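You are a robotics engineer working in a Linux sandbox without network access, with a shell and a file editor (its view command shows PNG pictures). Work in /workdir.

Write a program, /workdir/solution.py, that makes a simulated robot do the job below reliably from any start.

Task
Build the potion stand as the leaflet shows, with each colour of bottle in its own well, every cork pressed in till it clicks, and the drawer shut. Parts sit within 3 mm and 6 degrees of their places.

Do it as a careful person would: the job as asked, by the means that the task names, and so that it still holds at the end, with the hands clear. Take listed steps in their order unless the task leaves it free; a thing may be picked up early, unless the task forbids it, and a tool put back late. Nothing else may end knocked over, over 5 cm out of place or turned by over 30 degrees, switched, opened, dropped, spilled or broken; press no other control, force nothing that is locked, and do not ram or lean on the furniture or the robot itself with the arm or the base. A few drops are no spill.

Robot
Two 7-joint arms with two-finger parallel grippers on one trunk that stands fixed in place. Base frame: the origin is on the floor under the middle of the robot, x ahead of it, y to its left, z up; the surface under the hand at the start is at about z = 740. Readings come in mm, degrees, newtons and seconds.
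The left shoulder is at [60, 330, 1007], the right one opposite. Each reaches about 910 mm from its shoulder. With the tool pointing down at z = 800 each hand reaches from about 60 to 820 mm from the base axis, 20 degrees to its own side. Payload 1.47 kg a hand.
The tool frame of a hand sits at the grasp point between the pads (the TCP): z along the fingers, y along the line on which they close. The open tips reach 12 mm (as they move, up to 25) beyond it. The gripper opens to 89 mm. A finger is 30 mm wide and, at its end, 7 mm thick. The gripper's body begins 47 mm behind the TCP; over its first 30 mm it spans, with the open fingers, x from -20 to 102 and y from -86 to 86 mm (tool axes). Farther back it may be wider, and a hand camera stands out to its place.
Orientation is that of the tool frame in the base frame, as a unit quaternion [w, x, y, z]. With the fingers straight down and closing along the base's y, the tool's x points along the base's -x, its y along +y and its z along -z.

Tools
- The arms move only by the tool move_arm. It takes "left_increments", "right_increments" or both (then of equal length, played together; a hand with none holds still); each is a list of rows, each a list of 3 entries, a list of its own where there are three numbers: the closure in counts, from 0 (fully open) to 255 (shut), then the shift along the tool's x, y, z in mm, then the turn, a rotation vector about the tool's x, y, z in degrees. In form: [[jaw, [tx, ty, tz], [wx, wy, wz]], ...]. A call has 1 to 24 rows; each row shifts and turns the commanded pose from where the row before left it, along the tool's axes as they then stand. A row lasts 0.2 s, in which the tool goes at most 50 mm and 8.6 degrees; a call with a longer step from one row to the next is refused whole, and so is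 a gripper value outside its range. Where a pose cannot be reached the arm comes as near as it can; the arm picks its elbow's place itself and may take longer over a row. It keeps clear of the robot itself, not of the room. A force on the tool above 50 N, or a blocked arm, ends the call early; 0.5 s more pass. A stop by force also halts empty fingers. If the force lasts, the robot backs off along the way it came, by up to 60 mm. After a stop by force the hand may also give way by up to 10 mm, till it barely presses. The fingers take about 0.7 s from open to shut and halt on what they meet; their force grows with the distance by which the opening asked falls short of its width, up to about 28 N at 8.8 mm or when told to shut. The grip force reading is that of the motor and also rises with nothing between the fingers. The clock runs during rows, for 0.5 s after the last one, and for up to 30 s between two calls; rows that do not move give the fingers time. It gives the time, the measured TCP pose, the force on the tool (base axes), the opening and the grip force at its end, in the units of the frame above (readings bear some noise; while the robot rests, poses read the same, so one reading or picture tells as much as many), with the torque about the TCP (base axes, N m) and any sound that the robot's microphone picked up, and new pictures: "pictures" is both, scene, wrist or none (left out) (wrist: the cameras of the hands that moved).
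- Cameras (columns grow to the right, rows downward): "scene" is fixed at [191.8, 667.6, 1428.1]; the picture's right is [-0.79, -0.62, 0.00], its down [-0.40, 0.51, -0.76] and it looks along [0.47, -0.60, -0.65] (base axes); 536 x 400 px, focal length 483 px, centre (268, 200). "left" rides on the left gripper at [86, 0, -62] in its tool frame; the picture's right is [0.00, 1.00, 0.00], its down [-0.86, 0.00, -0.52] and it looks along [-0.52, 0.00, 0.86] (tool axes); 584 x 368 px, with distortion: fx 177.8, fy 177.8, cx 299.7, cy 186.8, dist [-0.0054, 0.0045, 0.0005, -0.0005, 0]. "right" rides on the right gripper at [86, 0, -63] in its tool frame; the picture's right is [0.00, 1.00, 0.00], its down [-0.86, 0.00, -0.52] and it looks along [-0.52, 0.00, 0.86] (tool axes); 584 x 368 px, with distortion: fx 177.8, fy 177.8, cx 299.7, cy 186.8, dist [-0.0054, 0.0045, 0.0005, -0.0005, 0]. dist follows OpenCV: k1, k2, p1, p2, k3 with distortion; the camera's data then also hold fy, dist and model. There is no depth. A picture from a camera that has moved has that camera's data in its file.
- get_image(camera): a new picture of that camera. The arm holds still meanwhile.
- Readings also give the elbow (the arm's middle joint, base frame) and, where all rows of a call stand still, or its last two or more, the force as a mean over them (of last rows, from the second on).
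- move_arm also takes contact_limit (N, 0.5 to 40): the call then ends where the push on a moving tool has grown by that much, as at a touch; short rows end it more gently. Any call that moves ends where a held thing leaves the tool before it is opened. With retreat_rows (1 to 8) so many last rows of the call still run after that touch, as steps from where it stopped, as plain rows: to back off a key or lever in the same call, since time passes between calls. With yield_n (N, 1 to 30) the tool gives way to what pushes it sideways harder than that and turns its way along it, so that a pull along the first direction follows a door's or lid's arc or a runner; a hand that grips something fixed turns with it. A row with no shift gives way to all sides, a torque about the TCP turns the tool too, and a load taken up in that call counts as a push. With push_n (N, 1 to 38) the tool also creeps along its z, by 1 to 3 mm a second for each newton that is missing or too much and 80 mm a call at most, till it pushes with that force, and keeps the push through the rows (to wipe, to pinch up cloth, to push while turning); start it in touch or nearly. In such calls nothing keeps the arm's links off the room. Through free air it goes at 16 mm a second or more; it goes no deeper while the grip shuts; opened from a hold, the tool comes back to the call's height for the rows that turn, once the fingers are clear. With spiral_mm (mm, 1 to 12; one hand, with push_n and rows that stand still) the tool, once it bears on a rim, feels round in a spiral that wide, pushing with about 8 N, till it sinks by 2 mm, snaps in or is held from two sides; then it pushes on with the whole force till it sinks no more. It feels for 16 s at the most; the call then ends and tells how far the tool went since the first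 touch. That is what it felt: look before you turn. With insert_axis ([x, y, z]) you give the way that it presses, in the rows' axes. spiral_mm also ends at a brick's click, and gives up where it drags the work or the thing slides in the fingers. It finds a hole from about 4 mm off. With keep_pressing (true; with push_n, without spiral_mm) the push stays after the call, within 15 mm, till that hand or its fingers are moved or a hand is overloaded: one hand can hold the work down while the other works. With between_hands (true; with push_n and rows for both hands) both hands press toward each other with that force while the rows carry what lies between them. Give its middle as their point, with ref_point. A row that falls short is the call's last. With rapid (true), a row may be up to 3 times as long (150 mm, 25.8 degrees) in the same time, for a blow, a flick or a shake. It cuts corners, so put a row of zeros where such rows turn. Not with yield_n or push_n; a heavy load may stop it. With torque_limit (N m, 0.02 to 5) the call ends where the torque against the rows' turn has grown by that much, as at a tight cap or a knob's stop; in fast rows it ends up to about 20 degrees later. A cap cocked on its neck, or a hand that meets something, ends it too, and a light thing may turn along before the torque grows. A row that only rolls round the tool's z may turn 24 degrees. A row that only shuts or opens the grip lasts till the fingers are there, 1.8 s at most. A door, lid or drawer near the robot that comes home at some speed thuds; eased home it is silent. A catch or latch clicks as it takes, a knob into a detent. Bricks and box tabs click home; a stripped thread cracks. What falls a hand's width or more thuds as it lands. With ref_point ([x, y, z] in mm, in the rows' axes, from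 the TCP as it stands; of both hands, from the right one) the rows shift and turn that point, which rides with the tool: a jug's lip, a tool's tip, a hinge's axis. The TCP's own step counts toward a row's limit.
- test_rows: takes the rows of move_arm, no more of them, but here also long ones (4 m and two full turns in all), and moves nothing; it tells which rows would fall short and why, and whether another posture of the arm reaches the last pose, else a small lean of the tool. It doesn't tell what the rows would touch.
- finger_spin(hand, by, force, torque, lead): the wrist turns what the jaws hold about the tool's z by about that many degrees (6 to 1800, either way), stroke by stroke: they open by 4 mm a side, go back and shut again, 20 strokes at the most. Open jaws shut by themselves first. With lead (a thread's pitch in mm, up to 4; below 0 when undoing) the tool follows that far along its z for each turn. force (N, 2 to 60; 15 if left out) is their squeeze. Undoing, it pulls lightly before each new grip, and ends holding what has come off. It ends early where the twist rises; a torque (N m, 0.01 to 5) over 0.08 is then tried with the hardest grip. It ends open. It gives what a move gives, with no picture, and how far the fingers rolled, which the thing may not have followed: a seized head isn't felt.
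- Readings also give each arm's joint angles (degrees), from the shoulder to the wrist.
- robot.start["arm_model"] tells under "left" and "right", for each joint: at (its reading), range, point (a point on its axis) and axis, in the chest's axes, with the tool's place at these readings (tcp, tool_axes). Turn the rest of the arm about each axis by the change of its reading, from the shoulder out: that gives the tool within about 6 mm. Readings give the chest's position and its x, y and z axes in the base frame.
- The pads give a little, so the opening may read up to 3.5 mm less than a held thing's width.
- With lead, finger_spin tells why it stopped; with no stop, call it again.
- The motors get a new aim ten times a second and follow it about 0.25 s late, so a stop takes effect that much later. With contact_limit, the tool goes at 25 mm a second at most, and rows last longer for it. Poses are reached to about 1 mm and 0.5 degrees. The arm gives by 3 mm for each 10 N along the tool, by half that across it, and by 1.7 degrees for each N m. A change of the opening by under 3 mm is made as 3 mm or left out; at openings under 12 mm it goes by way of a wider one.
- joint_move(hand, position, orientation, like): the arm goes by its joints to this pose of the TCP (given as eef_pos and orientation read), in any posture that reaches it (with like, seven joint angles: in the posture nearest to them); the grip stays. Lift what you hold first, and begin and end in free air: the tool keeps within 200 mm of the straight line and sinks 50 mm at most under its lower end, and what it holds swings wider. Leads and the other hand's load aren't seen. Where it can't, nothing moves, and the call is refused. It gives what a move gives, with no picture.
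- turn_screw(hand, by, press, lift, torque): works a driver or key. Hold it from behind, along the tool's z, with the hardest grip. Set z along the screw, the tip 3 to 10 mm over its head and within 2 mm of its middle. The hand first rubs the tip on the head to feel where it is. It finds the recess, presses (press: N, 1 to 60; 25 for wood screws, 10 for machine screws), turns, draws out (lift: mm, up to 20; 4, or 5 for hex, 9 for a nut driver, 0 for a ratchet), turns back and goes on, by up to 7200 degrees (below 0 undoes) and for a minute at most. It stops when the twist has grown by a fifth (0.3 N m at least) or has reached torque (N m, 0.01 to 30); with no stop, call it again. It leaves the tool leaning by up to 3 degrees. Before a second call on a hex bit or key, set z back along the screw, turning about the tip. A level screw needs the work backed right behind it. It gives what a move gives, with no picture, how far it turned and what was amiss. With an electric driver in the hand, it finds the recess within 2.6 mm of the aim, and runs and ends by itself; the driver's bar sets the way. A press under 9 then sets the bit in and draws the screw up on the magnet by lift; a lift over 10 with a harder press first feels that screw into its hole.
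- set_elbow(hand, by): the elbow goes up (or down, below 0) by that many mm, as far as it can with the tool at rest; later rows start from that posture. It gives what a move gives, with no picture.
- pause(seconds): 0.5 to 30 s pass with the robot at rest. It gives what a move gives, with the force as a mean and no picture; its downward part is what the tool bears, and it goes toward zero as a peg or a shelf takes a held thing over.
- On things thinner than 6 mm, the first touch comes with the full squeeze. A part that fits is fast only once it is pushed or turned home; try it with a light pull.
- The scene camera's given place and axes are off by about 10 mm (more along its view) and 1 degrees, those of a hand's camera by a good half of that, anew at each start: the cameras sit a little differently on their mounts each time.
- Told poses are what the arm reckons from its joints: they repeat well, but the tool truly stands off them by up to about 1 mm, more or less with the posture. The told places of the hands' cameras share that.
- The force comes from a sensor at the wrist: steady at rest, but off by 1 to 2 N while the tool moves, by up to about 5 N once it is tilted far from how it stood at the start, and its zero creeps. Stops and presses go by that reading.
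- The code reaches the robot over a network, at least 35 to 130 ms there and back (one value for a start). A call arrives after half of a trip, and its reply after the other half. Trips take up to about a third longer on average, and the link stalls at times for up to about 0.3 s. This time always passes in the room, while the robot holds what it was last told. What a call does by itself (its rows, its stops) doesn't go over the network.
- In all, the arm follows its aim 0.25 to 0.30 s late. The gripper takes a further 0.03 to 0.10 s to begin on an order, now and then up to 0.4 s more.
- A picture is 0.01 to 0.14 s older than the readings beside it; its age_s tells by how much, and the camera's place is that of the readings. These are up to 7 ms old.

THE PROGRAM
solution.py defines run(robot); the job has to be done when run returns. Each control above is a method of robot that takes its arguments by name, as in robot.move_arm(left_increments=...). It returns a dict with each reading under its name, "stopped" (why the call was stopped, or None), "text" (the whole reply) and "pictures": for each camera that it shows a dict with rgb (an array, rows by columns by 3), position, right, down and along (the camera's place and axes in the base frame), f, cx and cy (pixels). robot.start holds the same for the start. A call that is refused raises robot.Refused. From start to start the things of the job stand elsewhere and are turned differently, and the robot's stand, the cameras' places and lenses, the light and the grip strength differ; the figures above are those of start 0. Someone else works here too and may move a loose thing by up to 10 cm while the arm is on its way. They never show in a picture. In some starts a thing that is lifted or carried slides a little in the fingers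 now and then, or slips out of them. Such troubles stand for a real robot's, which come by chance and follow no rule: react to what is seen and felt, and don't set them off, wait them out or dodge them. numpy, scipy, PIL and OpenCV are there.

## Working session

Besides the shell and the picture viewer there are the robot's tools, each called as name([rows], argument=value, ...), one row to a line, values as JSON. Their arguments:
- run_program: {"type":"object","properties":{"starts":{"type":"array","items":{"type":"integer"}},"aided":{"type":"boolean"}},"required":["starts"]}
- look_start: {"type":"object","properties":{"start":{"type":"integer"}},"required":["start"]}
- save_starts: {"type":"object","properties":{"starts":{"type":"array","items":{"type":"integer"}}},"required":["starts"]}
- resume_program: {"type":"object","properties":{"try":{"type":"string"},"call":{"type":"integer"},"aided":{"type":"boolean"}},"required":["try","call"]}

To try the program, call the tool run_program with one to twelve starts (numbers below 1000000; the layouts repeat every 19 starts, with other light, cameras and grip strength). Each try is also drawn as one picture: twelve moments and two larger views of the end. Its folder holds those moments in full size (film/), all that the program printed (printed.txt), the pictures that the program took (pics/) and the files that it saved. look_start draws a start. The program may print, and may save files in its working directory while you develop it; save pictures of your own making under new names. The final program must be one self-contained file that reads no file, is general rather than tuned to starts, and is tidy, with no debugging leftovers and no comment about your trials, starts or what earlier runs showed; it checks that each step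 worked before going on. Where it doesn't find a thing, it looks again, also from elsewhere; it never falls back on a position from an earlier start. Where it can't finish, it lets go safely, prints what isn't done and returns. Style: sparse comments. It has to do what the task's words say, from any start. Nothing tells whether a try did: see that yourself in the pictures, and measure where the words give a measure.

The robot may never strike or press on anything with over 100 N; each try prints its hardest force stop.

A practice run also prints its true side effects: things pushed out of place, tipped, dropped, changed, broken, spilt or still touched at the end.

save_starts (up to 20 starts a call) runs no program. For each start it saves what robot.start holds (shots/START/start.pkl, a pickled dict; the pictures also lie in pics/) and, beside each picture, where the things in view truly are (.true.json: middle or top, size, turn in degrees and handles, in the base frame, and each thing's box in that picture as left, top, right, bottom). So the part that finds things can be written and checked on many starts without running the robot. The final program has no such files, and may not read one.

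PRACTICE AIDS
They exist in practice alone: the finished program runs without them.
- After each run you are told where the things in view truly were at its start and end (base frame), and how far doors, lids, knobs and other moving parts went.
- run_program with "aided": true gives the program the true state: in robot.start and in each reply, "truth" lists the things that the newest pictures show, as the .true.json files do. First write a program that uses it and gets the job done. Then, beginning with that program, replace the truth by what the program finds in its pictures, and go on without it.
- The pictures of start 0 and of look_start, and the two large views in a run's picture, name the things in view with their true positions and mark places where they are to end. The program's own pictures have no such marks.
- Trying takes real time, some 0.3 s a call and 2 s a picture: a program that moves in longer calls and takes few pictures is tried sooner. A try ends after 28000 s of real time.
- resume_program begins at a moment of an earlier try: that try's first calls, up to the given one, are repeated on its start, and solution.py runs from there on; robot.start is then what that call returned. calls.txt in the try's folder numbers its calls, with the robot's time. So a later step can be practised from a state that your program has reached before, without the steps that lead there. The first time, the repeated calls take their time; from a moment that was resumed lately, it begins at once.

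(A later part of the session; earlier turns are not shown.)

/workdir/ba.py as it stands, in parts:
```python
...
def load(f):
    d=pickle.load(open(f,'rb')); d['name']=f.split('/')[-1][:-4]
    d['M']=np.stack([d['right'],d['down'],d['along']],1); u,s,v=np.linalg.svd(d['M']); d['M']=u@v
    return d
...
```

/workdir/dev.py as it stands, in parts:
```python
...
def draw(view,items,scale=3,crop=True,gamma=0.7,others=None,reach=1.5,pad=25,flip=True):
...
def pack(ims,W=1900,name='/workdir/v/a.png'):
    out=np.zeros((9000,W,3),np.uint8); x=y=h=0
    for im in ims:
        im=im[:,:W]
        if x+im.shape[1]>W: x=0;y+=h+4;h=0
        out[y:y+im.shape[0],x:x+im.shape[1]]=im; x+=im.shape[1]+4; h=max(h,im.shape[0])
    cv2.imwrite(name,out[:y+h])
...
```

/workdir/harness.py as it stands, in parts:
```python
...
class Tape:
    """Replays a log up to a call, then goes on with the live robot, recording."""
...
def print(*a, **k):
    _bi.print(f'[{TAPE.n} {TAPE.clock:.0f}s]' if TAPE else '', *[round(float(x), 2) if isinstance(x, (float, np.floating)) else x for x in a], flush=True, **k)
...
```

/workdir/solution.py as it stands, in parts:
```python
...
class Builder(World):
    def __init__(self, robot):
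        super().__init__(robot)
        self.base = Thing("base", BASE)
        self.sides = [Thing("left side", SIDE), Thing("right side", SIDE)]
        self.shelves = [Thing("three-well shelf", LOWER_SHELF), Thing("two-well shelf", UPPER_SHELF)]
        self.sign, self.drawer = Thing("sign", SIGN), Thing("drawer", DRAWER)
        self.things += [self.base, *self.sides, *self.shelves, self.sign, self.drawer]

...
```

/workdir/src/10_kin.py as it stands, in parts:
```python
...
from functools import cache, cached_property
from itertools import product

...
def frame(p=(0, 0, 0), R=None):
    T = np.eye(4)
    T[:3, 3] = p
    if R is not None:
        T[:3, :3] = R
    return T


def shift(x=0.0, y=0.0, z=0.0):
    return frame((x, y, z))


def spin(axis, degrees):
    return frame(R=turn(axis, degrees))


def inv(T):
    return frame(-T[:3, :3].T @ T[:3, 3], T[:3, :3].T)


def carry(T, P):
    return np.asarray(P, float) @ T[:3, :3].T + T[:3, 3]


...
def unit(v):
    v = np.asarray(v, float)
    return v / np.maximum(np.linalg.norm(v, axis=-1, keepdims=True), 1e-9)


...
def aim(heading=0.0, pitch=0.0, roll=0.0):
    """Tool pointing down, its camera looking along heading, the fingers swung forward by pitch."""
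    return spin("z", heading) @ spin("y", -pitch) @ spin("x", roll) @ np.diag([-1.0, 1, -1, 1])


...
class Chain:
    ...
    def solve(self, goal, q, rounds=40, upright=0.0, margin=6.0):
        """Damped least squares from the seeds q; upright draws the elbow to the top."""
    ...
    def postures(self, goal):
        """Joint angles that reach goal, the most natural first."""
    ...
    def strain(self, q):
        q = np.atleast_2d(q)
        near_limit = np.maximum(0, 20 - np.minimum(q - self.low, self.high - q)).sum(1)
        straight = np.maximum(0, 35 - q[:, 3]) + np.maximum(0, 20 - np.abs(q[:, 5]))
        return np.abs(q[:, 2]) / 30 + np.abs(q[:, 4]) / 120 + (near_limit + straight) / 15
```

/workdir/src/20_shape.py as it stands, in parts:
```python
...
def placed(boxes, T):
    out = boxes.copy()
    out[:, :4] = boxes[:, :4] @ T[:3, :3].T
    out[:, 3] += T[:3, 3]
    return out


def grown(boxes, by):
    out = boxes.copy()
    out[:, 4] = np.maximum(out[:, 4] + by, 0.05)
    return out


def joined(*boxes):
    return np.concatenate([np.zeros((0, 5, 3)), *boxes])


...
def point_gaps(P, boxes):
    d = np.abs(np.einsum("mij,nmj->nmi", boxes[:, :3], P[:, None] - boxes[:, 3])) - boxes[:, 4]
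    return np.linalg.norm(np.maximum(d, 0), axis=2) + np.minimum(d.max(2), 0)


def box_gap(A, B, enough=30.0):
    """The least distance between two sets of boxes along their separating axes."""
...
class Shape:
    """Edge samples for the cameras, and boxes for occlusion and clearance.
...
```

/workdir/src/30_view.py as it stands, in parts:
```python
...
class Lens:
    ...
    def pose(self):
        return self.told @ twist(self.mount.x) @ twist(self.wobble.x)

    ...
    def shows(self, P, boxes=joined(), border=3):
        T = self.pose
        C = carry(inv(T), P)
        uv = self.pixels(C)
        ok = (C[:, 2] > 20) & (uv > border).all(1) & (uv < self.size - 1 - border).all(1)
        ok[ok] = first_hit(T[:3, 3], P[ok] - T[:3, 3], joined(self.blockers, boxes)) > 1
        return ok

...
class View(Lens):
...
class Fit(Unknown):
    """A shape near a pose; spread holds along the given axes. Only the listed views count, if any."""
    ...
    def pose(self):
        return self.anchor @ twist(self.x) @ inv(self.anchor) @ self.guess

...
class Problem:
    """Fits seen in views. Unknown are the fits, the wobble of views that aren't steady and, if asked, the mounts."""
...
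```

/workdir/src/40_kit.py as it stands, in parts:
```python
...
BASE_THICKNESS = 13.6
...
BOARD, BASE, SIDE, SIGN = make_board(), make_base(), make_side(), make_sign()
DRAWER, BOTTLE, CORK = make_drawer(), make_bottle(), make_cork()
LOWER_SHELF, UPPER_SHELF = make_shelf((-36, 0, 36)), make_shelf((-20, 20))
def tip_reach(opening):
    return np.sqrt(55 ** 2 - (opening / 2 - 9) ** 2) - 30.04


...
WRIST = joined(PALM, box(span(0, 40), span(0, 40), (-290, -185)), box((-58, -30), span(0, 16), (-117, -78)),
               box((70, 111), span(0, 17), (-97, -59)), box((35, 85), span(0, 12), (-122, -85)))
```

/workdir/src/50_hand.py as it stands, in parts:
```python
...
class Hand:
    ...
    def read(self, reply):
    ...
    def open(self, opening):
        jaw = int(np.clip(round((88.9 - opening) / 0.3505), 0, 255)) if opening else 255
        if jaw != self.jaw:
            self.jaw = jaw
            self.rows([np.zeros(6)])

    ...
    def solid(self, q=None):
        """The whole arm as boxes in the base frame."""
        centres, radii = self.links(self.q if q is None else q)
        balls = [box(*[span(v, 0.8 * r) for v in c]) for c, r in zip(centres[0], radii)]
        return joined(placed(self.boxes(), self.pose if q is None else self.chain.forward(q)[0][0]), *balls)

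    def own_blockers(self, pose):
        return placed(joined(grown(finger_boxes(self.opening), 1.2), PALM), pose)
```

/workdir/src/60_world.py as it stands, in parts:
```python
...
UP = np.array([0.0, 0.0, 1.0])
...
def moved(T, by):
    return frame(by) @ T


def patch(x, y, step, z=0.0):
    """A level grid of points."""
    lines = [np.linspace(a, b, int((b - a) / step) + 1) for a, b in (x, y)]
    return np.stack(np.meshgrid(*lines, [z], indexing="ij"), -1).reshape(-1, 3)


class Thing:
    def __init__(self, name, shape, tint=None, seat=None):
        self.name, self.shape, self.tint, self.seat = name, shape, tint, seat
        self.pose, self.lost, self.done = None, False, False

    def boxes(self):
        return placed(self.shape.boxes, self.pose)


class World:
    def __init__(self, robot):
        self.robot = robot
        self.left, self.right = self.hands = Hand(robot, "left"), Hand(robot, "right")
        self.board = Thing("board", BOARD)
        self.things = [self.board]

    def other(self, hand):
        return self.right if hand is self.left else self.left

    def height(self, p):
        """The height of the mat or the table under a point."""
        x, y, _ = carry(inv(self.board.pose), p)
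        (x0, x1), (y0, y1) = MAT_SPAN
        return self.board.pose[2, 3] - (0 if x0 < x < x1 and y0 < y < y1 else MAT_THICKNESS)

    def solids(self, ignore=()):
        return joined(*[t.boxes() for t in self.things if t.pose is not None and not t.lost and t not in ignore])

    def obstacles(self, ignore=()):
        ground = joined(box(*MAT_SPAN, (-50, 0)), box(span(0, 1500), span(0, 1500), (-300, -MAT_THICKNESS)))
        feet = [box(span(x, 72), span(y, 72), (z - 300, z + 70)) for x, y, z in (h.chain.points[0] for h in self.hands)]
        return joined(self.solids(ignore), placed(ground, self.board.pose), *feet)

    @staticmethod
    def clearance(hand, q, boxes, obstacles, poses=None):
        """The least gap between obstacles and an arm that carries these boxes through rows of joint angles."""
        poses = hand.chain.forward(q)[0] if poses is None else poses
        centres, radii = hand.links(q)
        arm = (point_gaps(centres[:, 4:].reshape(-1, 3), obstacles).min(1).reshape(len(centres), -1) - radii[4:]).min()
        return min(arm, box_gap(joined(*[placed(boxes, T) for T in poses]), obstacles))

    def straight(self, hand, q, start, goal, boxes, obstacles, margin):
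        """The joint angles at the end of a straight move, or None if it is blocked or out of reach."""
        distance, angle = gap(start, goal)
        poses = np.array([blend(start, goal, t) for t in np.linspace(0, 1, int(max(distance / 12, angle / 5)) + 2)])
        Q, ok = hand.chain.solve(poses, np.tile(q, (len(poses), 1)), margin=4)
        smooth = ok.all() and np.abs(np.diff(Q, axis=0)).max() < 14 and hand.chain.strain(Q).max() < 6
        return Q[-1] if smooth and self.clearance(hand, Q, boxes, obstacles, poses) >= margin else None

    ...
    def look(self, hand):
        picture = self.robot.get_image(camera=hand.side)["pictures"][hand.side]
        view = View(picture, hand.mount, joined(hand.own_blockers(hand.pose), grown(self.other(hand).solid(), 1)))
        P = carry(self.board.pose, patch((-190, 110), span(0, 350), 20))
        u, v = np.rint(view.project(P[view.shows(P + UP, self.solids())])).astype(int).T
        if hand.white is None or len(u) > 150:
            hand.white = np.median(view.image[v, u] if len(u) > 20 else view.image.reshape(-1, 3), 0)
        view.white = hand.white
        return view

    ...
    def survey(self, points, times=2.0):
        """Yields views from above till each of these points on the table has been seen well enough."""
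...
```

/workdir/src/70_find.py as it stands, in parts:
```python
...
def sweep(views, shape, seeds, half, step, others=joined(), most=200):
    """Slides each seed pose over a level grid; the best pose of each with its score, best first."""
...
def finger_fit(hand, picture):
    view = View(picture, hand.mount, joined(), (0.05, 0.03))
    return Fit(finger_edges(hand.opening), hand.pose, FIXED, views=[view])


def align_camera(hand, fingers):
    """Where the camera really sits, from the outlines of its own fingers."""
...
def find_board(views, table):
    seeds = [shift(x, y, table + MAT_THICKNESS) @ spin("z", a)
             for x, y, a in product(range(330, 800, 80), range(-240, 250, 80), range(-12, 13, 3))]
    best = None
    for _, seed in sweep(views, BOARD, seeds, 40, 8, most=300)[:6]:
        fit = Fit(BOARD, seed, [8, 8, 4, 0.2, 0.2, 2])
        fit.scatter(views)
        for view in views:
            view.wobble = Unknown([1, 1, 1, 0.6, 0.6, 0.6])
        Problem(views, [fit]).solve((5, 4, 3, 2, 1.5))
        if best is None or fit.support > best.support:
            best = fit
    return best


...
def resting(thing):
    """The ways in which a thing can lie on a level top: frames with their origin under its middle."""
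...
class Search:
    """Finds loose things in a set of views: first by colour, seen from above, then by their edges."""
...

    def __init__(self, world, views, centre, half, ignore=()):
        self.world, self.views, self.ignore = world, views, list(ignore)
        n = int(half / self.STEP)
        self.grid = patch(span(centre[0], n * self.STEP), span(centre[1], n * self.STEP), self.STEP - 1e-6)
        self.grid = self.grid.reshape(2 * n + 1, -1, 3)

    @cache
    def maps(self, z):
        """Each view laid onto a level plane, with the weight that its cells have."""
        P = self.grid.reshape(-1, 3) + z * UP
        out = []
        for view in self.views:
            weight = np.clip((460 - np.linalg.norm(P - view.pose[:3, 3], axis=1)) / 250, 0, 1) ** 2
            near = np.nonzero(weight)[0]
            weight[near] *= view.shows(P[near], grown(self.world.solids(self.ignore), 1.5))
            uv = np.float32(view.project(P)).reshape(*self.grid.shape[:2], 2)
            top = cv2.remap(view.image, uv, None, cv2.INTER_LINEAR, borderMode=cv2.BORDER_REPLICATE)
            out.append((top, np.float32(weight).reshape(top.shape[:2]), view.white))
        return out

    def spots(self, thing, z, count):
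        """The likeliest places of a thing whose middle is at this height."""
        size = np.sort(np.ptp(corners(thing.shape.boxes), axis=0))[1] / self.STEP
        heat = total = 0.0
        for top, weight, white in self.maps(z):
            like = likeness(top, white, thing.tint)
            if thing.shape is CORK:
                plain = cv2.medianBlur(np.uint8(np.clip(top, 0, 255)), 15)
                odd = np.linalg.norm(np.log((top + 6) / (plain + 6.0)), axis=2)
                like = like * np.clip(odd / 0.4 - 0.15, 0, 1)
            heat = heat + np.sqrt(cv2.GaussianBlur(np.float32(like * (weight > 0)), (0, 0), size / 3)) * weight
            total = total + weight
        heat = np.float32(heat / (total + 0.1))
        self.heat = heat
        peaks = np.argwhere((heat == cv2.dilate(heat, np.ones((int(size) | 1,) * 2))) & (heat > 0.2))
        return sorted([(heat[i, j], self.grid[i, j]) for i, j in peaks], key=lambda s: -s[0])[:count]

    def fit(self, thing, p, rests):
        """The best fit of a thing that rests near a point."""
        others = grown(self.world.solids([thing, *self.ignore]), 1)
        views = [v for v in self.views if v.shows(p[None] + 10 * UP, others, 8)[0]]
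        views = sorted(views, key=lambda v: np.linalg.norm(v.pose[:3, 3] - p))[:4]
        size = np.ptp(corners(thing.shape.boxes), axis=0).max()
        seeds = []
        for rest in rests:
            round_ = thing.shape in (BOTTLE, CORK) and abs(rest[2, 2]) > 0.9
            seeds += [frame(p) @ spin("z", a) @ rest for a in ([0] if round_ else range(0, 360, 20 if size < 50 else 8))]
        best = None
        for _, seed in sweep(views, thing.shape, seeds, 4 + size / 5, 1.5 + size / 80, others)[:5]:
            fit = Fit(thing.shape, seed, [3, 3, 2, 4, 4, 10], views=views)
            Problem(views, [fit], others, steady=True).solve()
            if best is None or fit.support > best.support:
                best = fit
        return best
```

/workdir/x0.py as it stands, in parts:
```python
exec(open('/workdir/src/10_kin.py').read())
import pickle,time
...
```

View /workdir/v/a.png

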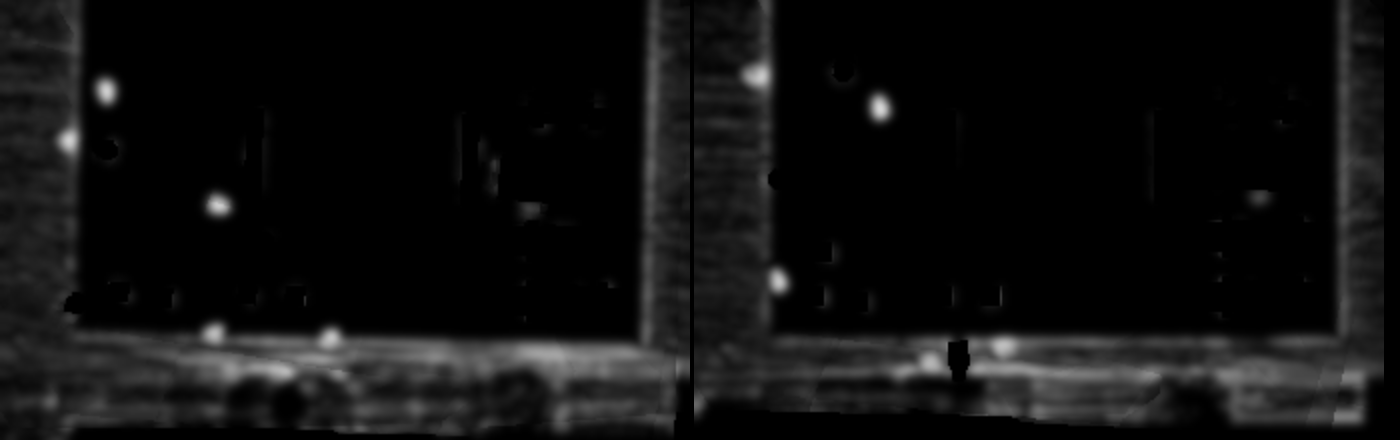

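```bash
cd /workdir && python - <<'E'
p='src/70_find.py'; s=open(p).read()
s=s.replace('''        self.heat = heat
''','''        if thing.shape is CORK:
            heat -= 0.7 * np.maximum(*[cv2.morphologyEx(heat, cv2.MORPH_OPEN, np.ones(k)) for k in ((1, 19), (19, 1))])
''')
s=s.replace('''        best = None
        for _, seed in sweep(views, thing.shape, seeds, 4 + size / 5, 1.5 + size / 80, others)[:5]:
            fit = Fit(thing.shape, seed, [3, 3, 2, 4, 4, 10], views=views)
            Problem(views, [fit], others, steady=True).solve()
            if best is None or fit.support > best.support:
                best = fit
        return best
''','''
        def fitted(seed):
            fit = Fit(thing.shape, seed, [3, 3, 2, 4, 4, 10], views=views)
            Problem(views, [fit], others, steady=True).solve()
            return fit

        seeds = sweep(views, thing.shape, seeds, 2 + size / 3, 1.5 + size / 80, others)
        best = max([fitted(seed) for _, seed in seeds[:5]], key=lambda f: f.support, default=None)
        if best and thing.shape is DRAWER:
            best = max([fitted(best.pose), fitted(best.pose @ spin("z", 180))], key=lambda f: f.support)
        return best

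    def find(self, thing):
        """Gives a thing its pose if it is there; says whether it was."""
        best, merit = None, 0.0
        for heat, p in self.spots(thing, self.world.board.pose[2, 3] + 8, 7):
            if heat > merit:
                fit = self.fit(thing, p + self.world.height(p) * UP, resting(thing))
                if fit and fit.support > 0.48 and fit.seen > 30 and heat * fit.support > merit:
                    best, merit = fit, heat * fit.support
        if best:
            thing.pose, thing.lost = best.pose, False
            print("found", thing.name, best.pose[:3, 3].round(), best.pose[2, 2].round(1), best.support, merit)
        return best is not None
''')
s=s.replace('''    @cache
    def maps(self, z):
        """Each view laid onto a level plane, with the weight that its cells have."""
        P = self.grid.reshape(-1, 3) + z * UP
        out = []
        for view in self.views:
            weight = np.clip((460 - np.linalg.norm(P - view.pose[:3, 3], axis=1)) / 250, 0, 1) ** 2
            near = np.nonzero(weight)[0]
            weight[near] *= view.shows(P[near], grown(self.world.solids(self.ignore), 1.5))
''','''    @cache
    def maps(self, z):
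        """Each view laid onto a level plane, with the weight that its cells have."""
        P = self.grid.reshape(-1, 3) + z * UP
        out = []
        for view in self.views:
            weight = np.clip((460 - np.linalg.norm(P - view.pose[:3, 3], axis=1)) / 250, 0, 1) ** 2
            near = np.nonzero(weight)[0]
            weight[near] *= view.shows(P[near], grown(self.world.solids(), 1.5))
''')
s=s.replace('''    def __init__(self, world, views, centre, half, ignore=()):
        self.world, self.views, self.ignore = world, views, list(ignore)
''','''    def __init__(self, world, views, centre, half):
        self.world, self.views = world, views
''').replace("self.world.solids([thing, *self.ignore])","self.world.solids([thing])")
s=s.replace('''        return sorted([(heat[i, j], self.grid[i, j]) for i, j in peaks], key=lambda s: -s[0])[:count]
''','''        spots = sorted([(heat[i, j], self.grid[i, j]) for i, j in peaks], key=lambda s: -s[0])
        return [s for s in spots if point_gaps(s[1][None] + z * UP, self.world.solids([thing])).min() > 1][:count]
''')
open(p,'w').write(s)

p='src/20_shape.py'; s=open(p).read()
s+='''

def compound(parts):
    """One rigid shape out of (shape, pose) pairs."""
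    s = Shape(*[placed(shape.boxes, T) for shape, T in parts])
    s.samples = np.concatenate([shape.samples @ T[:3, :3].T + np.outer((1, 0, 0, 0), T[:3, 3]) for shape, T in parts])
    s.styles = np.concatenate([shape.styles for shape, _ in parts])
    return s
'''
open(p,'w').write(s)

p='src/60_world.py'; s=open(p).read()
a=s.index('class Thing:'); b=s.index('class World:')
s=s[:a]+'''class Thing:
    """A part; its seat is its pose in the finished stand, where it mates with its hosts over some depth."""

    def __init__(self, name, shape, tint=None, seat=np.eye(4), hosts=(), depth=0.0):
        self.name, self.shape, self.tint = name, shape, tint
        self.seat, self.hosts, self.depth = seat, hosts, depth
        self.pose, self.lost, self.placed, self.done = None, True, False, False

    def boxes(self):
        return placed(self.shape.boxes, self.pose)


'''+s[b:]
s=s.replace("if t.pose is not None and not t.lost and t not in ignore","if not t.lost and t not in ignore")
open(p,'w').write(s)
E
cat > src/75_plan.py <<'E'


# ---------------------------------------------------------------- choosing grips

class Grip:
    """A way to hold a part: the fingertips' frame in the part's, the width there, and how little it is liked."""

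    def __init__(self, tips, width, cost, seats):
        self.pose, self.width, self.cost, self.seats = tips @ shift(z=-tip_reach(width)), width, cost, seats


def grips(point, heading, pitch, width, cost=0.0, roll=0.0, seats=True):
    """A grip, with the camera to either side. Those that can't seat a part serve to set it down elsewhere."""
    tips = shift(*point) @ aim(heading, pitch, roll)
    return [Grip(tips @ spin("z", a), width, cost, seats) for a in (0, 180)]


def cork_grips(pitch, cost):
    """The finger's corner stays just off the top that the cork lies on, and its end crosses the head's underside."""
    x = min(0.0, 5.6 - 15 * np.cos(np.radians(pitch))) if pitch > 25 else 0.0
    return grips((x, 0, 1.0 + x * np.tan(np.radians(pitch))), 0, pitch, 14.6, cost)


SHELF_GRIPS = [g for pitch in (0, -15, 15, -30, 30) for g in grips((0, 0, 1.5), 90, pitch, 38.2, abs(pitch) / 30)]
GRIPS = {
    SIDE: grips((6, 0, 54.5), 0, 25, 5.7) + grips((10, 0, 52), 0, 40, 5.7, 0.5) + grips((12, 0, 52), 0, 55, 5.7, 1),
    LOWER_SHELF: SHELF_GRIPS,
    UPPER_SHELF: SHELF_GRIPS,
    SIGN: [g for pitch in (0, -20, 20, -40, 40, -60, 60) for g in grips((0, 0, 16), 90, pitch, 3, abs(pitch) / 50)],
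    DRAWER: [g for y, pitch in product((-27, 27), (0, -15, 15)) for g in grips((-21, y, 14), 90, pitch, 3.8, abs(pitch) / 30)],
    BOTTLE: [g for pitch, cost in ((0, 0.2), (20, 0), (45, 0.3), (60, 0.8))
             for g in grips((0, 0, 18 + pitch / 25), 0, pitch, 23.2, cost)] + grips((9, 0, 24), 0, 90, 23.2, 2),
    CORK: [g for pitch, cost in ((0, 0), (20, 0), (35, 0.4), (45, 0), (60, 0.3)) for g in cork_grips(pitch, cost)]
    + grips((5.6, 0, 16.5), 0, 90, 14.6, 2.0),
}
ROUND = (BOTTLE, CORK)


def alike(shape, pose):
    """The poses in which a part is the same as in this one, as far as a grip can use them."""
    if shape in ROUND and abs(pose[2, 2]) < 0.7:
        axis = pose[:3, 2]
        y = unit(np.cross(UP, axis))
        return [frame(pose[:3, 3], np.c_[np.cross(y, axis), y, axis])]
    step = 20 if shape in ROUND else 180 if shape in (LOWER_SHELF, UPPER_SHELF) else 360
    return [pose @ spin("z", a) for a in range(0, 360, step)]


class Stance:
    """A hand on a part at some place: the loaded hand comes or goes along way, the open one along its fingers."""

    def __init__(self, hand, grip, at, way, obstacles, spares):
        self.hand, self.grip, self.at, self.way, self.obstacles = hand, grip, at, way, obstacles
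        self.pose = at @ grip.pose
        self.off = self.pose @ shift(z=-60)
        reach = np.linalg.norm(carry(self.pose, (0, 0, -270)) - hand.chain.points[0])
        self.cost = np.inf
        if 200 < reach < 735:
            for spare in spares:
                self.opening = grip.width + spare
                self.room = box_gap(placed(hand.boxes(self.opening, grip.width), self.pose), obstacles, 8)
                if self.room > 0.6:
                    self.cost = abs(reach - 480) / 250 + 0.5 / self.room + 4 / spare
                    break

    @cached_property
    def q(self):
        """Joint angles that allow both moves, or None."""
        hand, margin = self.hand, min(self.room, 2) - 0.5
        moves = (self.off, self.opening), (moved(self.pose, self.way), self.grip.width)
        for q in hand.chain.postures(self.pose)[:3]:
            if hand.chain.strain(q) < 3.5 and all(
                    World.straight(hand, q, self.pose, end, hand.boxes(opening), self.obstacles, margin) is not None
                    for end, opening in moves):
                return q
        return None


class Transfer:
    """The best hand and grip to take a part from one pose to another; pick is None if there is none."""

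    def __init__(self, hands, shape, start, goal, way, before, after, seating=True):
        def stances(hand, grip, pose, *rest):
            found = [Stance(hand, grip, at, *rest) for at in alike(shape, pose)]
            return sorted([s for s in found if s.cost < np.inf], key=lambda s: s.cost)

        options = []
        for hand, grip in product(hands, GRIPS[shape]):
            if (grip.seats or not seating) and box_gap(placed(WRIST, grip.pose), shape.boxes) > 3:
                picks = stances(hand, grip, start, 45 * UP, before, (16, 9, 5))
                puts = stances(hand, grip, goal, way, after, (9, 4)) if picks else []
                if puts:
                    options.append((grip.cost + picks[0].cost + puts[0].cost, picks, puts))
        self.pick, self.put, self.cost = None, None, np.inf
        for least, *ends in sorted(options, key=lambda o: o[0]):
            if least > self.cost - 0.6:
                break
            chosen = []
            for stances_there in ends:
                able = islice((s for s in stances_there[:8] if s.q is not None), 2)
                chosen.append(min([(s.cost + s.hand.chain.strain(s.q)[0] / 2, s) for s in able],
                                  key=lambda c: c[0], default=(np.inf, None)))
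                if chosen[-1][1] is None:
                    break
            cost = ends[0][0].grip.cost + sum(c for c, _ in chosen)
            if cost < self.cost:
                self.cost, self.pick, self.put = cost, chosen[0][1], chosen[1][1]
E
python - <<'E'
p='/workdir/src/60_world.py'; s=open(p).read()
s=s.replace('''    def straight(self, hand, q, start''','''    @staticmethod
    def straight(hand, q, start''').replace("if smooth and self.clearance(hand, Q","if smooth and World.clearance(hand, Q")
open(p,'w').write(s)
p='/workdir/src/10_kin.py'; s=open(p).read()
s=s.replace("import product","import islice, product"); open(p,'w').write(s)
E
cat > src/80_build.py <<'E'


# ---------------------------------------------------------------- the job

WELLS = {"yellow": (14, 20, 78), "pink": (14, -20, 78), "red": (-28, 36, 38), "green": (-28, 0, 38),
         "blue": (-28, -36, 38)}
TINTS = {"yellow": (0.2, -1.05), "pink": (0.62, 0.3), "red": (1.0, -0.06), "green": (-0.58, -0.78),
         "blue": (-0.27, 0.62)}
WOOD = (0.17, -0.16)
BENCH = np.r_[patch((-260, 110), (-380, 420), 30), patch((130, 200), (220, 420), 30), patch((130, 200), (-380, -220), 30)]


class Builder(World):
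    def __init__(self, robot):
        super().__init__(robot)
        self.base = Thing("base", BASE)
        self.sides = [Thing(name, SIDE, (0.27, 0.4), shift(0, y, 0), [self.base], 7.5)
                      for name, y in (("left side", 62), ("right side", -62))]
        self.shelves = [Thing("three-well shelf", LOWER_SHELF, WOOD, shift(-28, 0, 33.5), self.sides, 12),
                        Thing("two-well shelf", UPPER_SHELF, WOOD, shift(14, 0, 73.5), self.sides, 12)]
        self.sign = Thing("sign", SIGN, WOOD, shift(42.5, 0, 138), self.sides, 22)
        self.drawer = Thing("drawer", DRAWER, (-0.35, -0.35), shift(-26.7, 0, 0), self.sides, 46)
        self.bottles = [Thing(f"{colour} bottle", BOTTLE, TINTS[colour], shift(*p), [self.shelves[p[0] > 0]], 6)
                        for colour, p in WELLS.items()]
        self.corks = [Thing(f"cork of the {b.name}", CORK, (0.27, -0.31), b.seat @ shift(z=45.5), [b], 8.2)
                      for b in self.bottles]
        self.parts = [*self.sides, *self.shelves, self.sign, self.drawer, *self.bottles, *self.corks]
        self.things += [self.base, *self.parts]
        self.base.placed = self.base.done = True

    def calibrate(self):
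        self.fingers, views = [], []
        for hand in self.hands:
            fingers = [finger_fit(hand, hand.picture)]
            first = View(hand.picture, hand.mount, joined(hand.own_blockers(hand.pose), self.other(hand).solid()))
            for opening in (18, 50):
                hand.open(opening)
                fingers.append(finger_fit(hand, self.robot.get_image(camera=hand.side)["pictures"][hand.side]))
            hand.open(89)
            align_camera(hand, fingers)
            self.fingers += fingers
            views.append(first)
        self.board.pose, self.board.lost = find_board(views, 740).pose, False
        homes = [(0, 0, BASE_THICKNESS), (30, 135, 7.5), (30, -135, 7.5), (-145, -260, 9), (-70, -260, 9), (80, -255, 0)]
        for thing, home in zip(self.things[1:], homes):
            thing.pose, thing.lost = self.board.pose @ shift(*home), False

    def take_stock(self):
        views = list(self.survey(carry(self.board.pose, BENCH)))
        known = [t for t in self.things if not t.lost]
        fits = [Fit(t.shape, t.pose, [2, 2, 1, 0.3, 0.3, 0.5], views=views) for t in known]
        Problem(views + [f.views[0] for f in self.fingers], fits + self.fingers, mounts=True).solve((4, 3, 2, 1.5, 1.2))
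        for t, f in zip(known, fits):
            t.pose = f.pose
        print("stock", [round(f.support, 2) for f in fits], self.board.pose[:3, 3])
        for group in [self.drawer, *self.bottles], self.corks:
            search = Search(self, views, carry(self.board.pose, (-30, 20, 0)), 430)
            for thing in group:
                search.find(thing)
        return views

    def target(self, thing):
        """Where a part belongs, going by the parts that take it."""
        R, p = self.base.pose[:3, :3], thing.seat[:3, 3]
        if len(thing.hosts) == 1:
            host = thing.hosts[0]
            return frame(carry(host.pose @ inv(host.seat), p), R)
        mouth = np.array([-25, 0, 16] if thing is self.drawer else [0, 0, thing.depth])
        left, right = (carry(side.pose, p + mouth) for side in thing.hosts)
        y = unit(np.cross(R[:, 2], np.cross(left - right, R[:, 2])))
        R = np.c_[np.cross(y, R[:, 2]), y, R[:, 2]]
        return frame((left + right) / 2 - R @ mouth, R)

    def goal(self, thing):
        """The pose in which a hand lets a part go, and the way by which it comes there."""
        T = self.target(thing)
        if thing is self.drawer:
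            return T @ shift(-26.5, 0, 0.9), -45 * T[:3, 0]
        return T @ shift(z=3.5 * (thing.shape is CORK)), (thing.depth + 25) * UP

    def plan(self, thing):
        obstacles = self.obstacles([thing])
        after = self.obstacles([thing, *thing.hosts]) if thing.shape is CORK else obstacles
        return Transfer(self.hands, thing.shape, thing.pose, *self.goal(thing), obstacles, after)


def run(robot):
    builder = Builder(robot)
    builder.calibrate()
    builder.take_stock()
E
cat > off.py <<'E'
from dev import *
exec(open('/workdir/harness.py').read())
def stock(path,fresh=False):
    """A Builder as it stood after take_stock in a recorded run (cached)."""
    import os
    c=path+'/stock.pkl'; b=Builder(Tape(None,path))
    if fresh or not os.path.exists(c):
        b.calibrate(); V=b.take_stock()
        for v in V: v.__dict__.pop('nearness',None)
        pickle.dump((V,[(t.pose,t.lost) for t in b.things],[(h.mount,h.white) for h in b.hands]),open(c,'wb'))
    V,P,H=pickle.load(open(c,'rb'))
    for t,p in zip(b.things,P): t.pose,t.lost=p
    for h,p in zip(b.hands,H): h.mount,h.white=p
    return b,V
def tell(s):
    z=s.pose[:3,2]; return f"{s.hand.side[0]} tilt{np.degrees(np.arccos(-z[2])):.0f} az{np.degrees(np.arctan2(z[1],z[0])):.0f} cam{np.degrees(np.arctan2(s.pose[1,0],s.pose[0,0])):.0f}/{s.pose[2,0]:.1f} room{s.room:.1f} +{s.opening-s.grip.width:.0f}"
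E
cat > t15.py <<'E'
from off import *
for path in sys.argv[1:]:
    b,V=stock('runs/'+path)
    for t in b.parts:
        t0=time.time()
        if t.lost: print(t.name,'LOST')
        else:
            p=b.plan(t); print(t.name[:18].ljust(18),'%.1fs'%(time.time()-t0),*([round(p.cost,1),tell(p.pick),'->',tell(p.put)] if p.pick else ['NONE',carry(inv(b.board.pose),t.pose[:3,3]).round(),t.pose[:3,2]]))
        t.pose,t.lost=b.target(t),False
E
python t15.py 009_start0 009_start7
```

```text
stock [0.87, 0.84, 0.84, 0.76, 0.86, 0.81, 0.73] [674.95  22.78 745.91]
found drawer [515. -54. 746.] 1.0 0.7274048574291079 0.3388109523639027
found yellow bottle [451. 315. 752.] -0.0 0.6856908442660459 0.5571874461154339
found pink bottle [500. 189. 746.] 1.0 0.7089260154601409 0.5090040582796174
found red bottle [580. 220. 746.] 1.0 0.733519204435952 0.486748236761899
found green bottle [767. 274. 746.] 1.0 0.7703976191607859 0.5484643836391403
found blue bottle [639. 241. 746.] 1.0 0.7838513685496427 0.5054644648156683
found cork of the yellow bottle [737. 210. 753.] -0.0 0.6642787253363883 0.479883905847438
found cork of the pink bottle [467. 354. 752.] 0.0 0.6546376289803943 0.36876737424736666
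found cork of the red bottle [481.  81. 753.] -0.0 0.5712266638832064 0.33009697183454234
 left side          0.1s 1.6 l tilt25 az3 cam-177/-0.4 room8.0 +16 -> l tilt25 az3 cam-177/-0.4 room8.0 +9
 right side         0.1s 1.8 r tilt25 az3 cam-177/-0.4 room8.0 +16 -> r tilt25 az3 cam-177/-0.4 room8.0 +9
 three-well shelf   0.2s 1.7 r tilt0 az-156 cam-87/0.0 room8.0 +16 -> r tilt0 az-163 cam93/-0.0 room8.0 +9
 two-well shelf     0.5s 2.8 r tilt15 az92 cam-87/-0.3 room6.6 +16 -> r tilt15 az94 cam-87/-0.3 room3.0 +9
 sign               0.3s NONE [  80. -255.    0.] [-0.  0.  1.]
 drawer             0.1s 1.7 r tilt0 az175 cam60/-0.0 room8.0 +16 -> r tilt0 az-163 cam-87/0.0 room7.8 +9
 yellow bottle      0.3s 3.1 r tilt33 az7 cam7/0.5 room3.1 +16 -> r tilt60 az43 cam-137/-0.9 room1.6 +9
 pink bottle        1.0s 2.1 r tilt44 az55 cam55/0.7 room2.9 +16 -> r tilt45 az43 cam43/0.7 room3.5 +9
 red bottle         0.8s 1.4 l tilt20 az-67 cam114/-0.3 room8.0 +16 -> l tilt20 az3 cam-177/-0.3 room7.6 +9
 green bottle       0.7s 2.2 l tilt46 az-2 cam-2/0.7 room8.0 +16 -> l tilt45 az43 cam43/0.7 room2.9 +9
 blue bottle        0.9s 2.8 l tilt45 az-61 cam-61/0.7 room8.0 +16 -> l tilt45 az43 cam43/0.7 room1.0 +9
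 cork of the yellow 0.2s 4.4 l tilt0 az109 cam-71/-0.0 room1.0 +16 -> l tilt90 az3 cam17/1.0 room8.0 +9
 cork of the pink b 0.2s 2.1 l tilt44 az-102 cam-102/0.7 room1.0 +16 -> l tilt45 az3 cam-177/-0.7 room8.0 +9
 cork of the red bo 0.3s 2.2 r tilt47 az-17 cam-17/0.7 room1.2 +16 -> r tilt45 az3 cam-177/-0.7 room8.0 +9
 cork of the green bottle LOST
 cork of the blue bottle LOST
stock [0.87, 0.92, 0.87, 0.81, 0.89, 0.87, 0.78] [663.69 -56.98 745.76]
found drawer [ 669. -312.  746.] 1.0 0.812807170809109 0.34382480360383644
found yellow bottle [519. 308. 754.] -0.1 0.5808221162958569 0.4664192885677928
found pink bottle [734. 278. 746.] 1.0 0.7422196086906127 0.5626953346268113
found red bottle [622. 156. 746.] 1.0 0.8068080415552451 0.5589975235873803
found green bottle [793. 270. 747.] 1.0 0.8208447626144503 0.59214720465704
found blue bottle [526. 128. 746.] 1.0 0.7369098826554912 0.49388437529373574
found cork of the yellow bottle [743. 142. 753.] -0.0 0.6104490511507201 0.48898529881146274
found cork of the pink bottle [754.  40. 753.] -0.0 0.5990704527462868 0.45879471854791126
found cork of the red bottle [604.  78. 753.] 0.0 0.6025181206753026 0.4410402077174021
found cork of the green bottle [521. 195. 751.] 0.0 0.49142746564344314 0.3307790043420291
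found cork of the blue bottle [431. 232. 746.] -0.0 0.5926861522838643 0.27610202892388813
 left side          0.1s 1.9 l tilt25 az-1 cam179/-0.4 room8.0 +16 -> l tilt25 az-1 cam178/-0.4 room8.0 +9
 right side         0.1s 1.5 r tilt25 az-1 cam179/-0.4 room8.0 +16 -> r tilt25 az-1 cam178/-0.4 room8.0 +9
 three-well shelf   0.2s 1.6 r tilt0 az-151 cam89/-0.0 room8.0 +16 -> r tilt0 az166 cam89/0.0 room8.0 +9
 two-well shelf     0.2s 2.1 r tilt0 az-53 cam-92/0.0 room4.9 +16 -> r tilt0 az166 cam89/0.0 room2.0 +9
 sign               0.3s 3.0 r tilt20 az89 cam-92/-0.3 room8.0 +16 -> r tilt20 az89 cam-92/-0.3 room8.0 +9
 drawer             0.1s 1.7 r tilt0 az176 cam-92/-0.0 room8.0 +16 -> r tilt0 az166 cam-91/-0.0 room7.8 +9
 yellow bottle      0.2s 2.6 l tilt34 az-92 cam-92/0.6 room3.7 +16 -> l tilt60 az-42 cam139/-0.9 room1.6 +9
 pink bottle        0.4s 2.2 l tilt45 az2 cam1/0.7 room8.0 +16 -> l tilt45 az-1 cam-2/0.7 room1.6 +9
 red bottle         0.7s 1.7 l tilt20 az-1 cam179/-0.3 room8.0 +16 -> l tilt20 az-1 cam179/-0.3 room7.6 +9
 green bottle       0.3s 2.6 l tilt45 az-7 cam-7/0.7 room8.0 +16 -> l tilt45 az39 cam38/0.7 room2.9 +9
 blue bottle        0.9s 2.3 r tilt45 az60 cam58/0.7 room8.0 +16 -> r tilt45 az39 cam38/0.7 room1.0 +9
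 cork of the yellow 0.2s 4.4 l tilt2 az53 cam-127/-0.0 room0.9 +16 -> l tilt90 az-41 cam-14/1.0 room8.0 +9
 cork of the pink b 0.0s NONE [ 88. 100.   7.] [-0.01  1.   -0.02]
 cork of the red bo 0.1s NONE [-63. 133.   7.] [0.94 0.35 0.02]
 cork of the green  0.0s NONE [-149.  248.    6.] [-1.    0.06  0.01]
 cork of the blue b 0.0s NONE [-240.  283.    0.] [ 0.91 -0.42 -0.01]
```

```bash
cd /workdir && cat > t16.py <<'E'
from off import *
ims=[]
for path,p in (('009_start0',(611,397,747)),('009_start0',(700,394,748)),('009_start7',(521,195,751))):
    b,V=stock('runs/'+path); p=np.array(p,float)
    for c in b.corks: c.lost=True
    S=Search(b,V,carry(b.board.pose,(-30,20,0)),430); c=b.corks[0]
    sp=S.spots(c,754,30); h,q=min(sp,key=lambda s:np.linalg.norm(s[1][:2]-p[:2]))
    f=S.fit(c,q+b.height(q)*UP,resting(c)); print(np.round([s[0] for s in sp],2),h,q,f.support,f.seen,f.pose[:3,3],f.pose[:3,2])
    for v in f.views:
        ims.append(draw(v,[(CORK,f.pose)],8,pad=12,gamma=1))
pack(ims,1300)
E
rm -f v/a.png; python t16.py
```

```text
 [0.72 0.66 0.65 0.64 0.64 0.63 0.58 0.56 0.5  0.5  0.49 0.47 0.45 0.45 0.44 0.42 0.42 0.37 0.36 0.36 0.35 0.34 0.32 0.31 0.31 0.3  0.3  0.3  0.28 0.27] 0.45 [611.5  388.78   0.  ] 0.63 115.48 [609.52 395.28 747.3 ] [ 0.95  0.31 -0.03]
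 [0.72 0.66 0.65 0.64 0.64 0.63 0.58 0.56 0.5  0.5  0.49 0.47 0.45 0.45 0.44 0.42 0.42 0.37 0.36 0.36 0.35 0.34 0.32 0.31 0.31 0.3  0.3  0.3  0.28 0.27] 0.45 [694.   391.28   0.  ] 0.6 109.19 [699.75 392.25 746.93] [-0.24  0.97 -0.03]
 [0.8  0.77 0.73 0.67 0.67 0.66 0.66 0.66 0.64 0.63 0.47 0.46 0.44 0.42 0.41 0.38 0.36 0.35 0.35 0.34 0.33 0.32 0.32 0.32 0.3  0.3  0.29 0.27 0.27 0.27] 0.67 [514.21 193.79   0.  ] 0.49 68.94 [521.08 194.88 751.49] [-1.    0.06  0.01]
```

View /workdir/v/a.png

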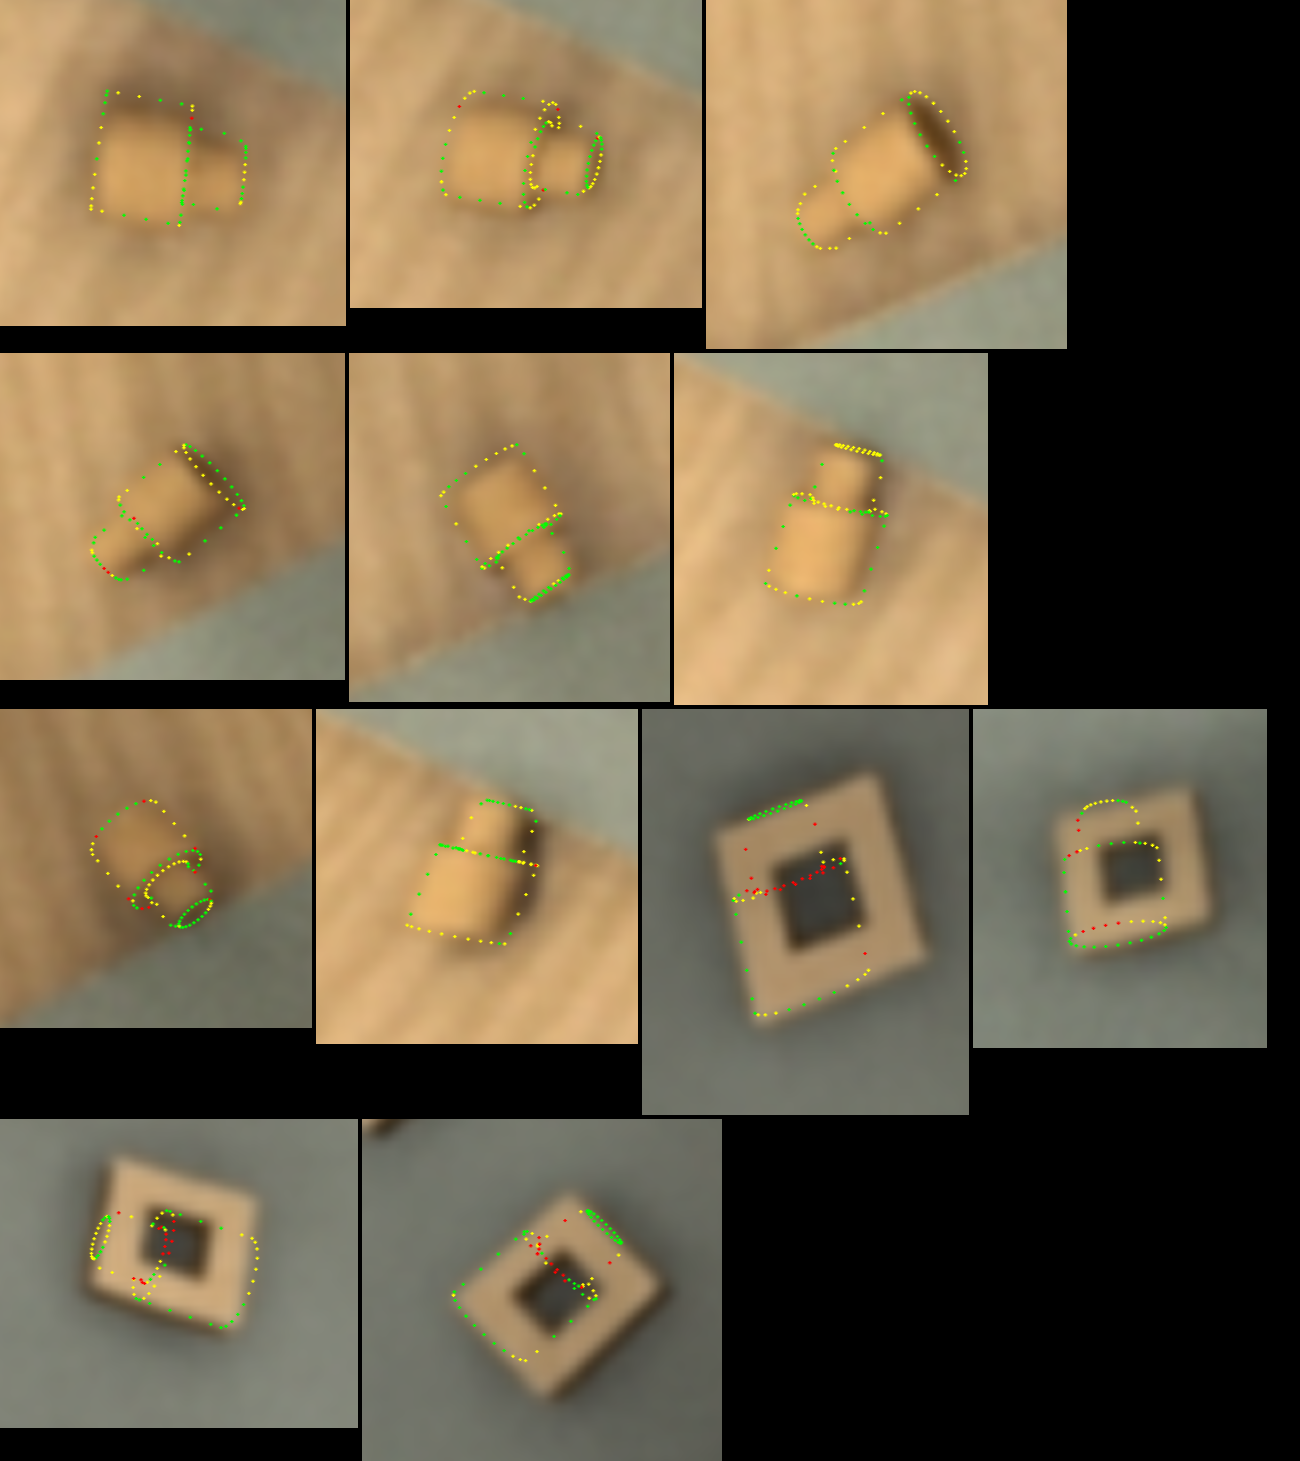

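```bash
cd /workdir && cat > t17.py <<'E'
from off import *
b,V=stock('runs/009_start0'); h=b.right; print(h.chain.low,h.chain.high)
for t in b.parts[:4]: t.pose=b.target(t)
t=b.sign; ob=b.obstacles([t]); goal,way=b.goal(t)
for y in (0,-30):
  for pitch in (20,30,40,50,60):
    for g in grips((0,y,16),90,pitch,3):
        o=[]
        for at,w in ((t.pose,45*UP),(goal,way)):
            s=Stance(h,g,at,w,ob,(16,9)); Q=h.chain.postures(s.pose)
            o+=[round(np.linalg.norm(carry(s.pose,(0,0,-279))-h.chain.points[0])),round(s.cost,1),Q[:1].round(),s.cost<9 and s.q is not None]
        print(y,pitch,*o)
E
python t17.py
```

```text
 [-175. -116. -175.   -3. -175.  -95. -175.] [175. 118. 175. 181. 175. 178. 175.]
 0 20 713 1.2 [[ 2. 66.  0. 46. 21. 70. 81.]] True 736 1.3 [] False
 0 20 713 1.2 [[  2.  66.  -0.  46.  21.  70. -99.]] True 736 1.3 [] False
 0 30 716 1.3 [[-2. 69.  0. 42. 31. 73. 75.]] True 717 1.3 [[ 19.  57.  -0.  42.  30.  74. 100.]] False
 0 30 716 1.3 [[  -2.   69.    0.   42.   31.   74. -105.]] True 717 1.3 [[ 19.  58.  -0.  42.  30.  74. -80.]] False
 0 40 722 1.3 [[-5. 75. -0. 35. 40. 79. 71.]] False 701 1.2 [[17. 53.  0. 52. 42. 69. 90.]] True
 0 40 722 1.3 [[  -5.   75.   -0.   35.   40.   80. -109.]] False 701 1.2 [[ 17.  53.   0.  52.  42.  69. -90.]] True
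 0 50 731 inf [] False 689 1.1 [[14. 52. -0. 58. 54. 69. 81.]] True
 0 50 731 1.4 [] False 689 1.1 [[ 14.  53.  -0.  58.  54.  69. -99.]] True
 0 60 743 inf [] False 680 1.2 [[12. 53.  0. 61. 65. 71. 73.]] True
 0 60 743 inf [] False 680 1.2 [[  12.   53.    0.   61.   65.   71. -107.]] True
 -30 20 715 1.8 [[-1. 67.  0. 44. 21. 71. 79.]] True 727 1.3 [[ 20.  62.  -0.  30.  19.  83. 105.]] False
 -30 20 715 1.8 [[  -1.   67.   -0.   44.   21.   71. -101.]] True 727 1.3 [[ 20.  62.   0.  30.  19.  83. -75.]] False
 -30 30 720 inf [[-4. 71.  0. 39. 31. 76. 74.]] False 711 1.2 [[17. 54.  0. 48. 30. 73. 96.]] True
 -30 30 720 inf [[  -4.   71.    0.   38.   31.   76. -106.]] False 711 1.2 [[ 17.  54.  -0.  48.  30.  73. -84.]] True
 -30 40 728 inf [[-9. 81.  8. 24. 32. 84. 74.]] False 697 1.3 [[14. 51.  0. 56. 42. 70. 88.]] True
 -30 40 728 inf [[  -9.   81.    8.   24.   32.   84. -107.]] False 697 1.3 [[ 14.  51.   0.  56.  42.  70. -92.]] True
 -30 50 739 inf [] False 686 inf [[12. 51. -0. 60. 54. 70. 79.]] False
 -30 50 739 inf [] False 686 inf [[  12.   51.   -0.   60.   54.   70. -101.]] False
 -30 60 751 inf [] False 678 inf [[ 9. 52.  0. 63. 64. 73. 71.]] False
 -30 60 751 inf [] False 678 inf [[   9.   52.    0.   63.   64.   73. -109.]] False
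```

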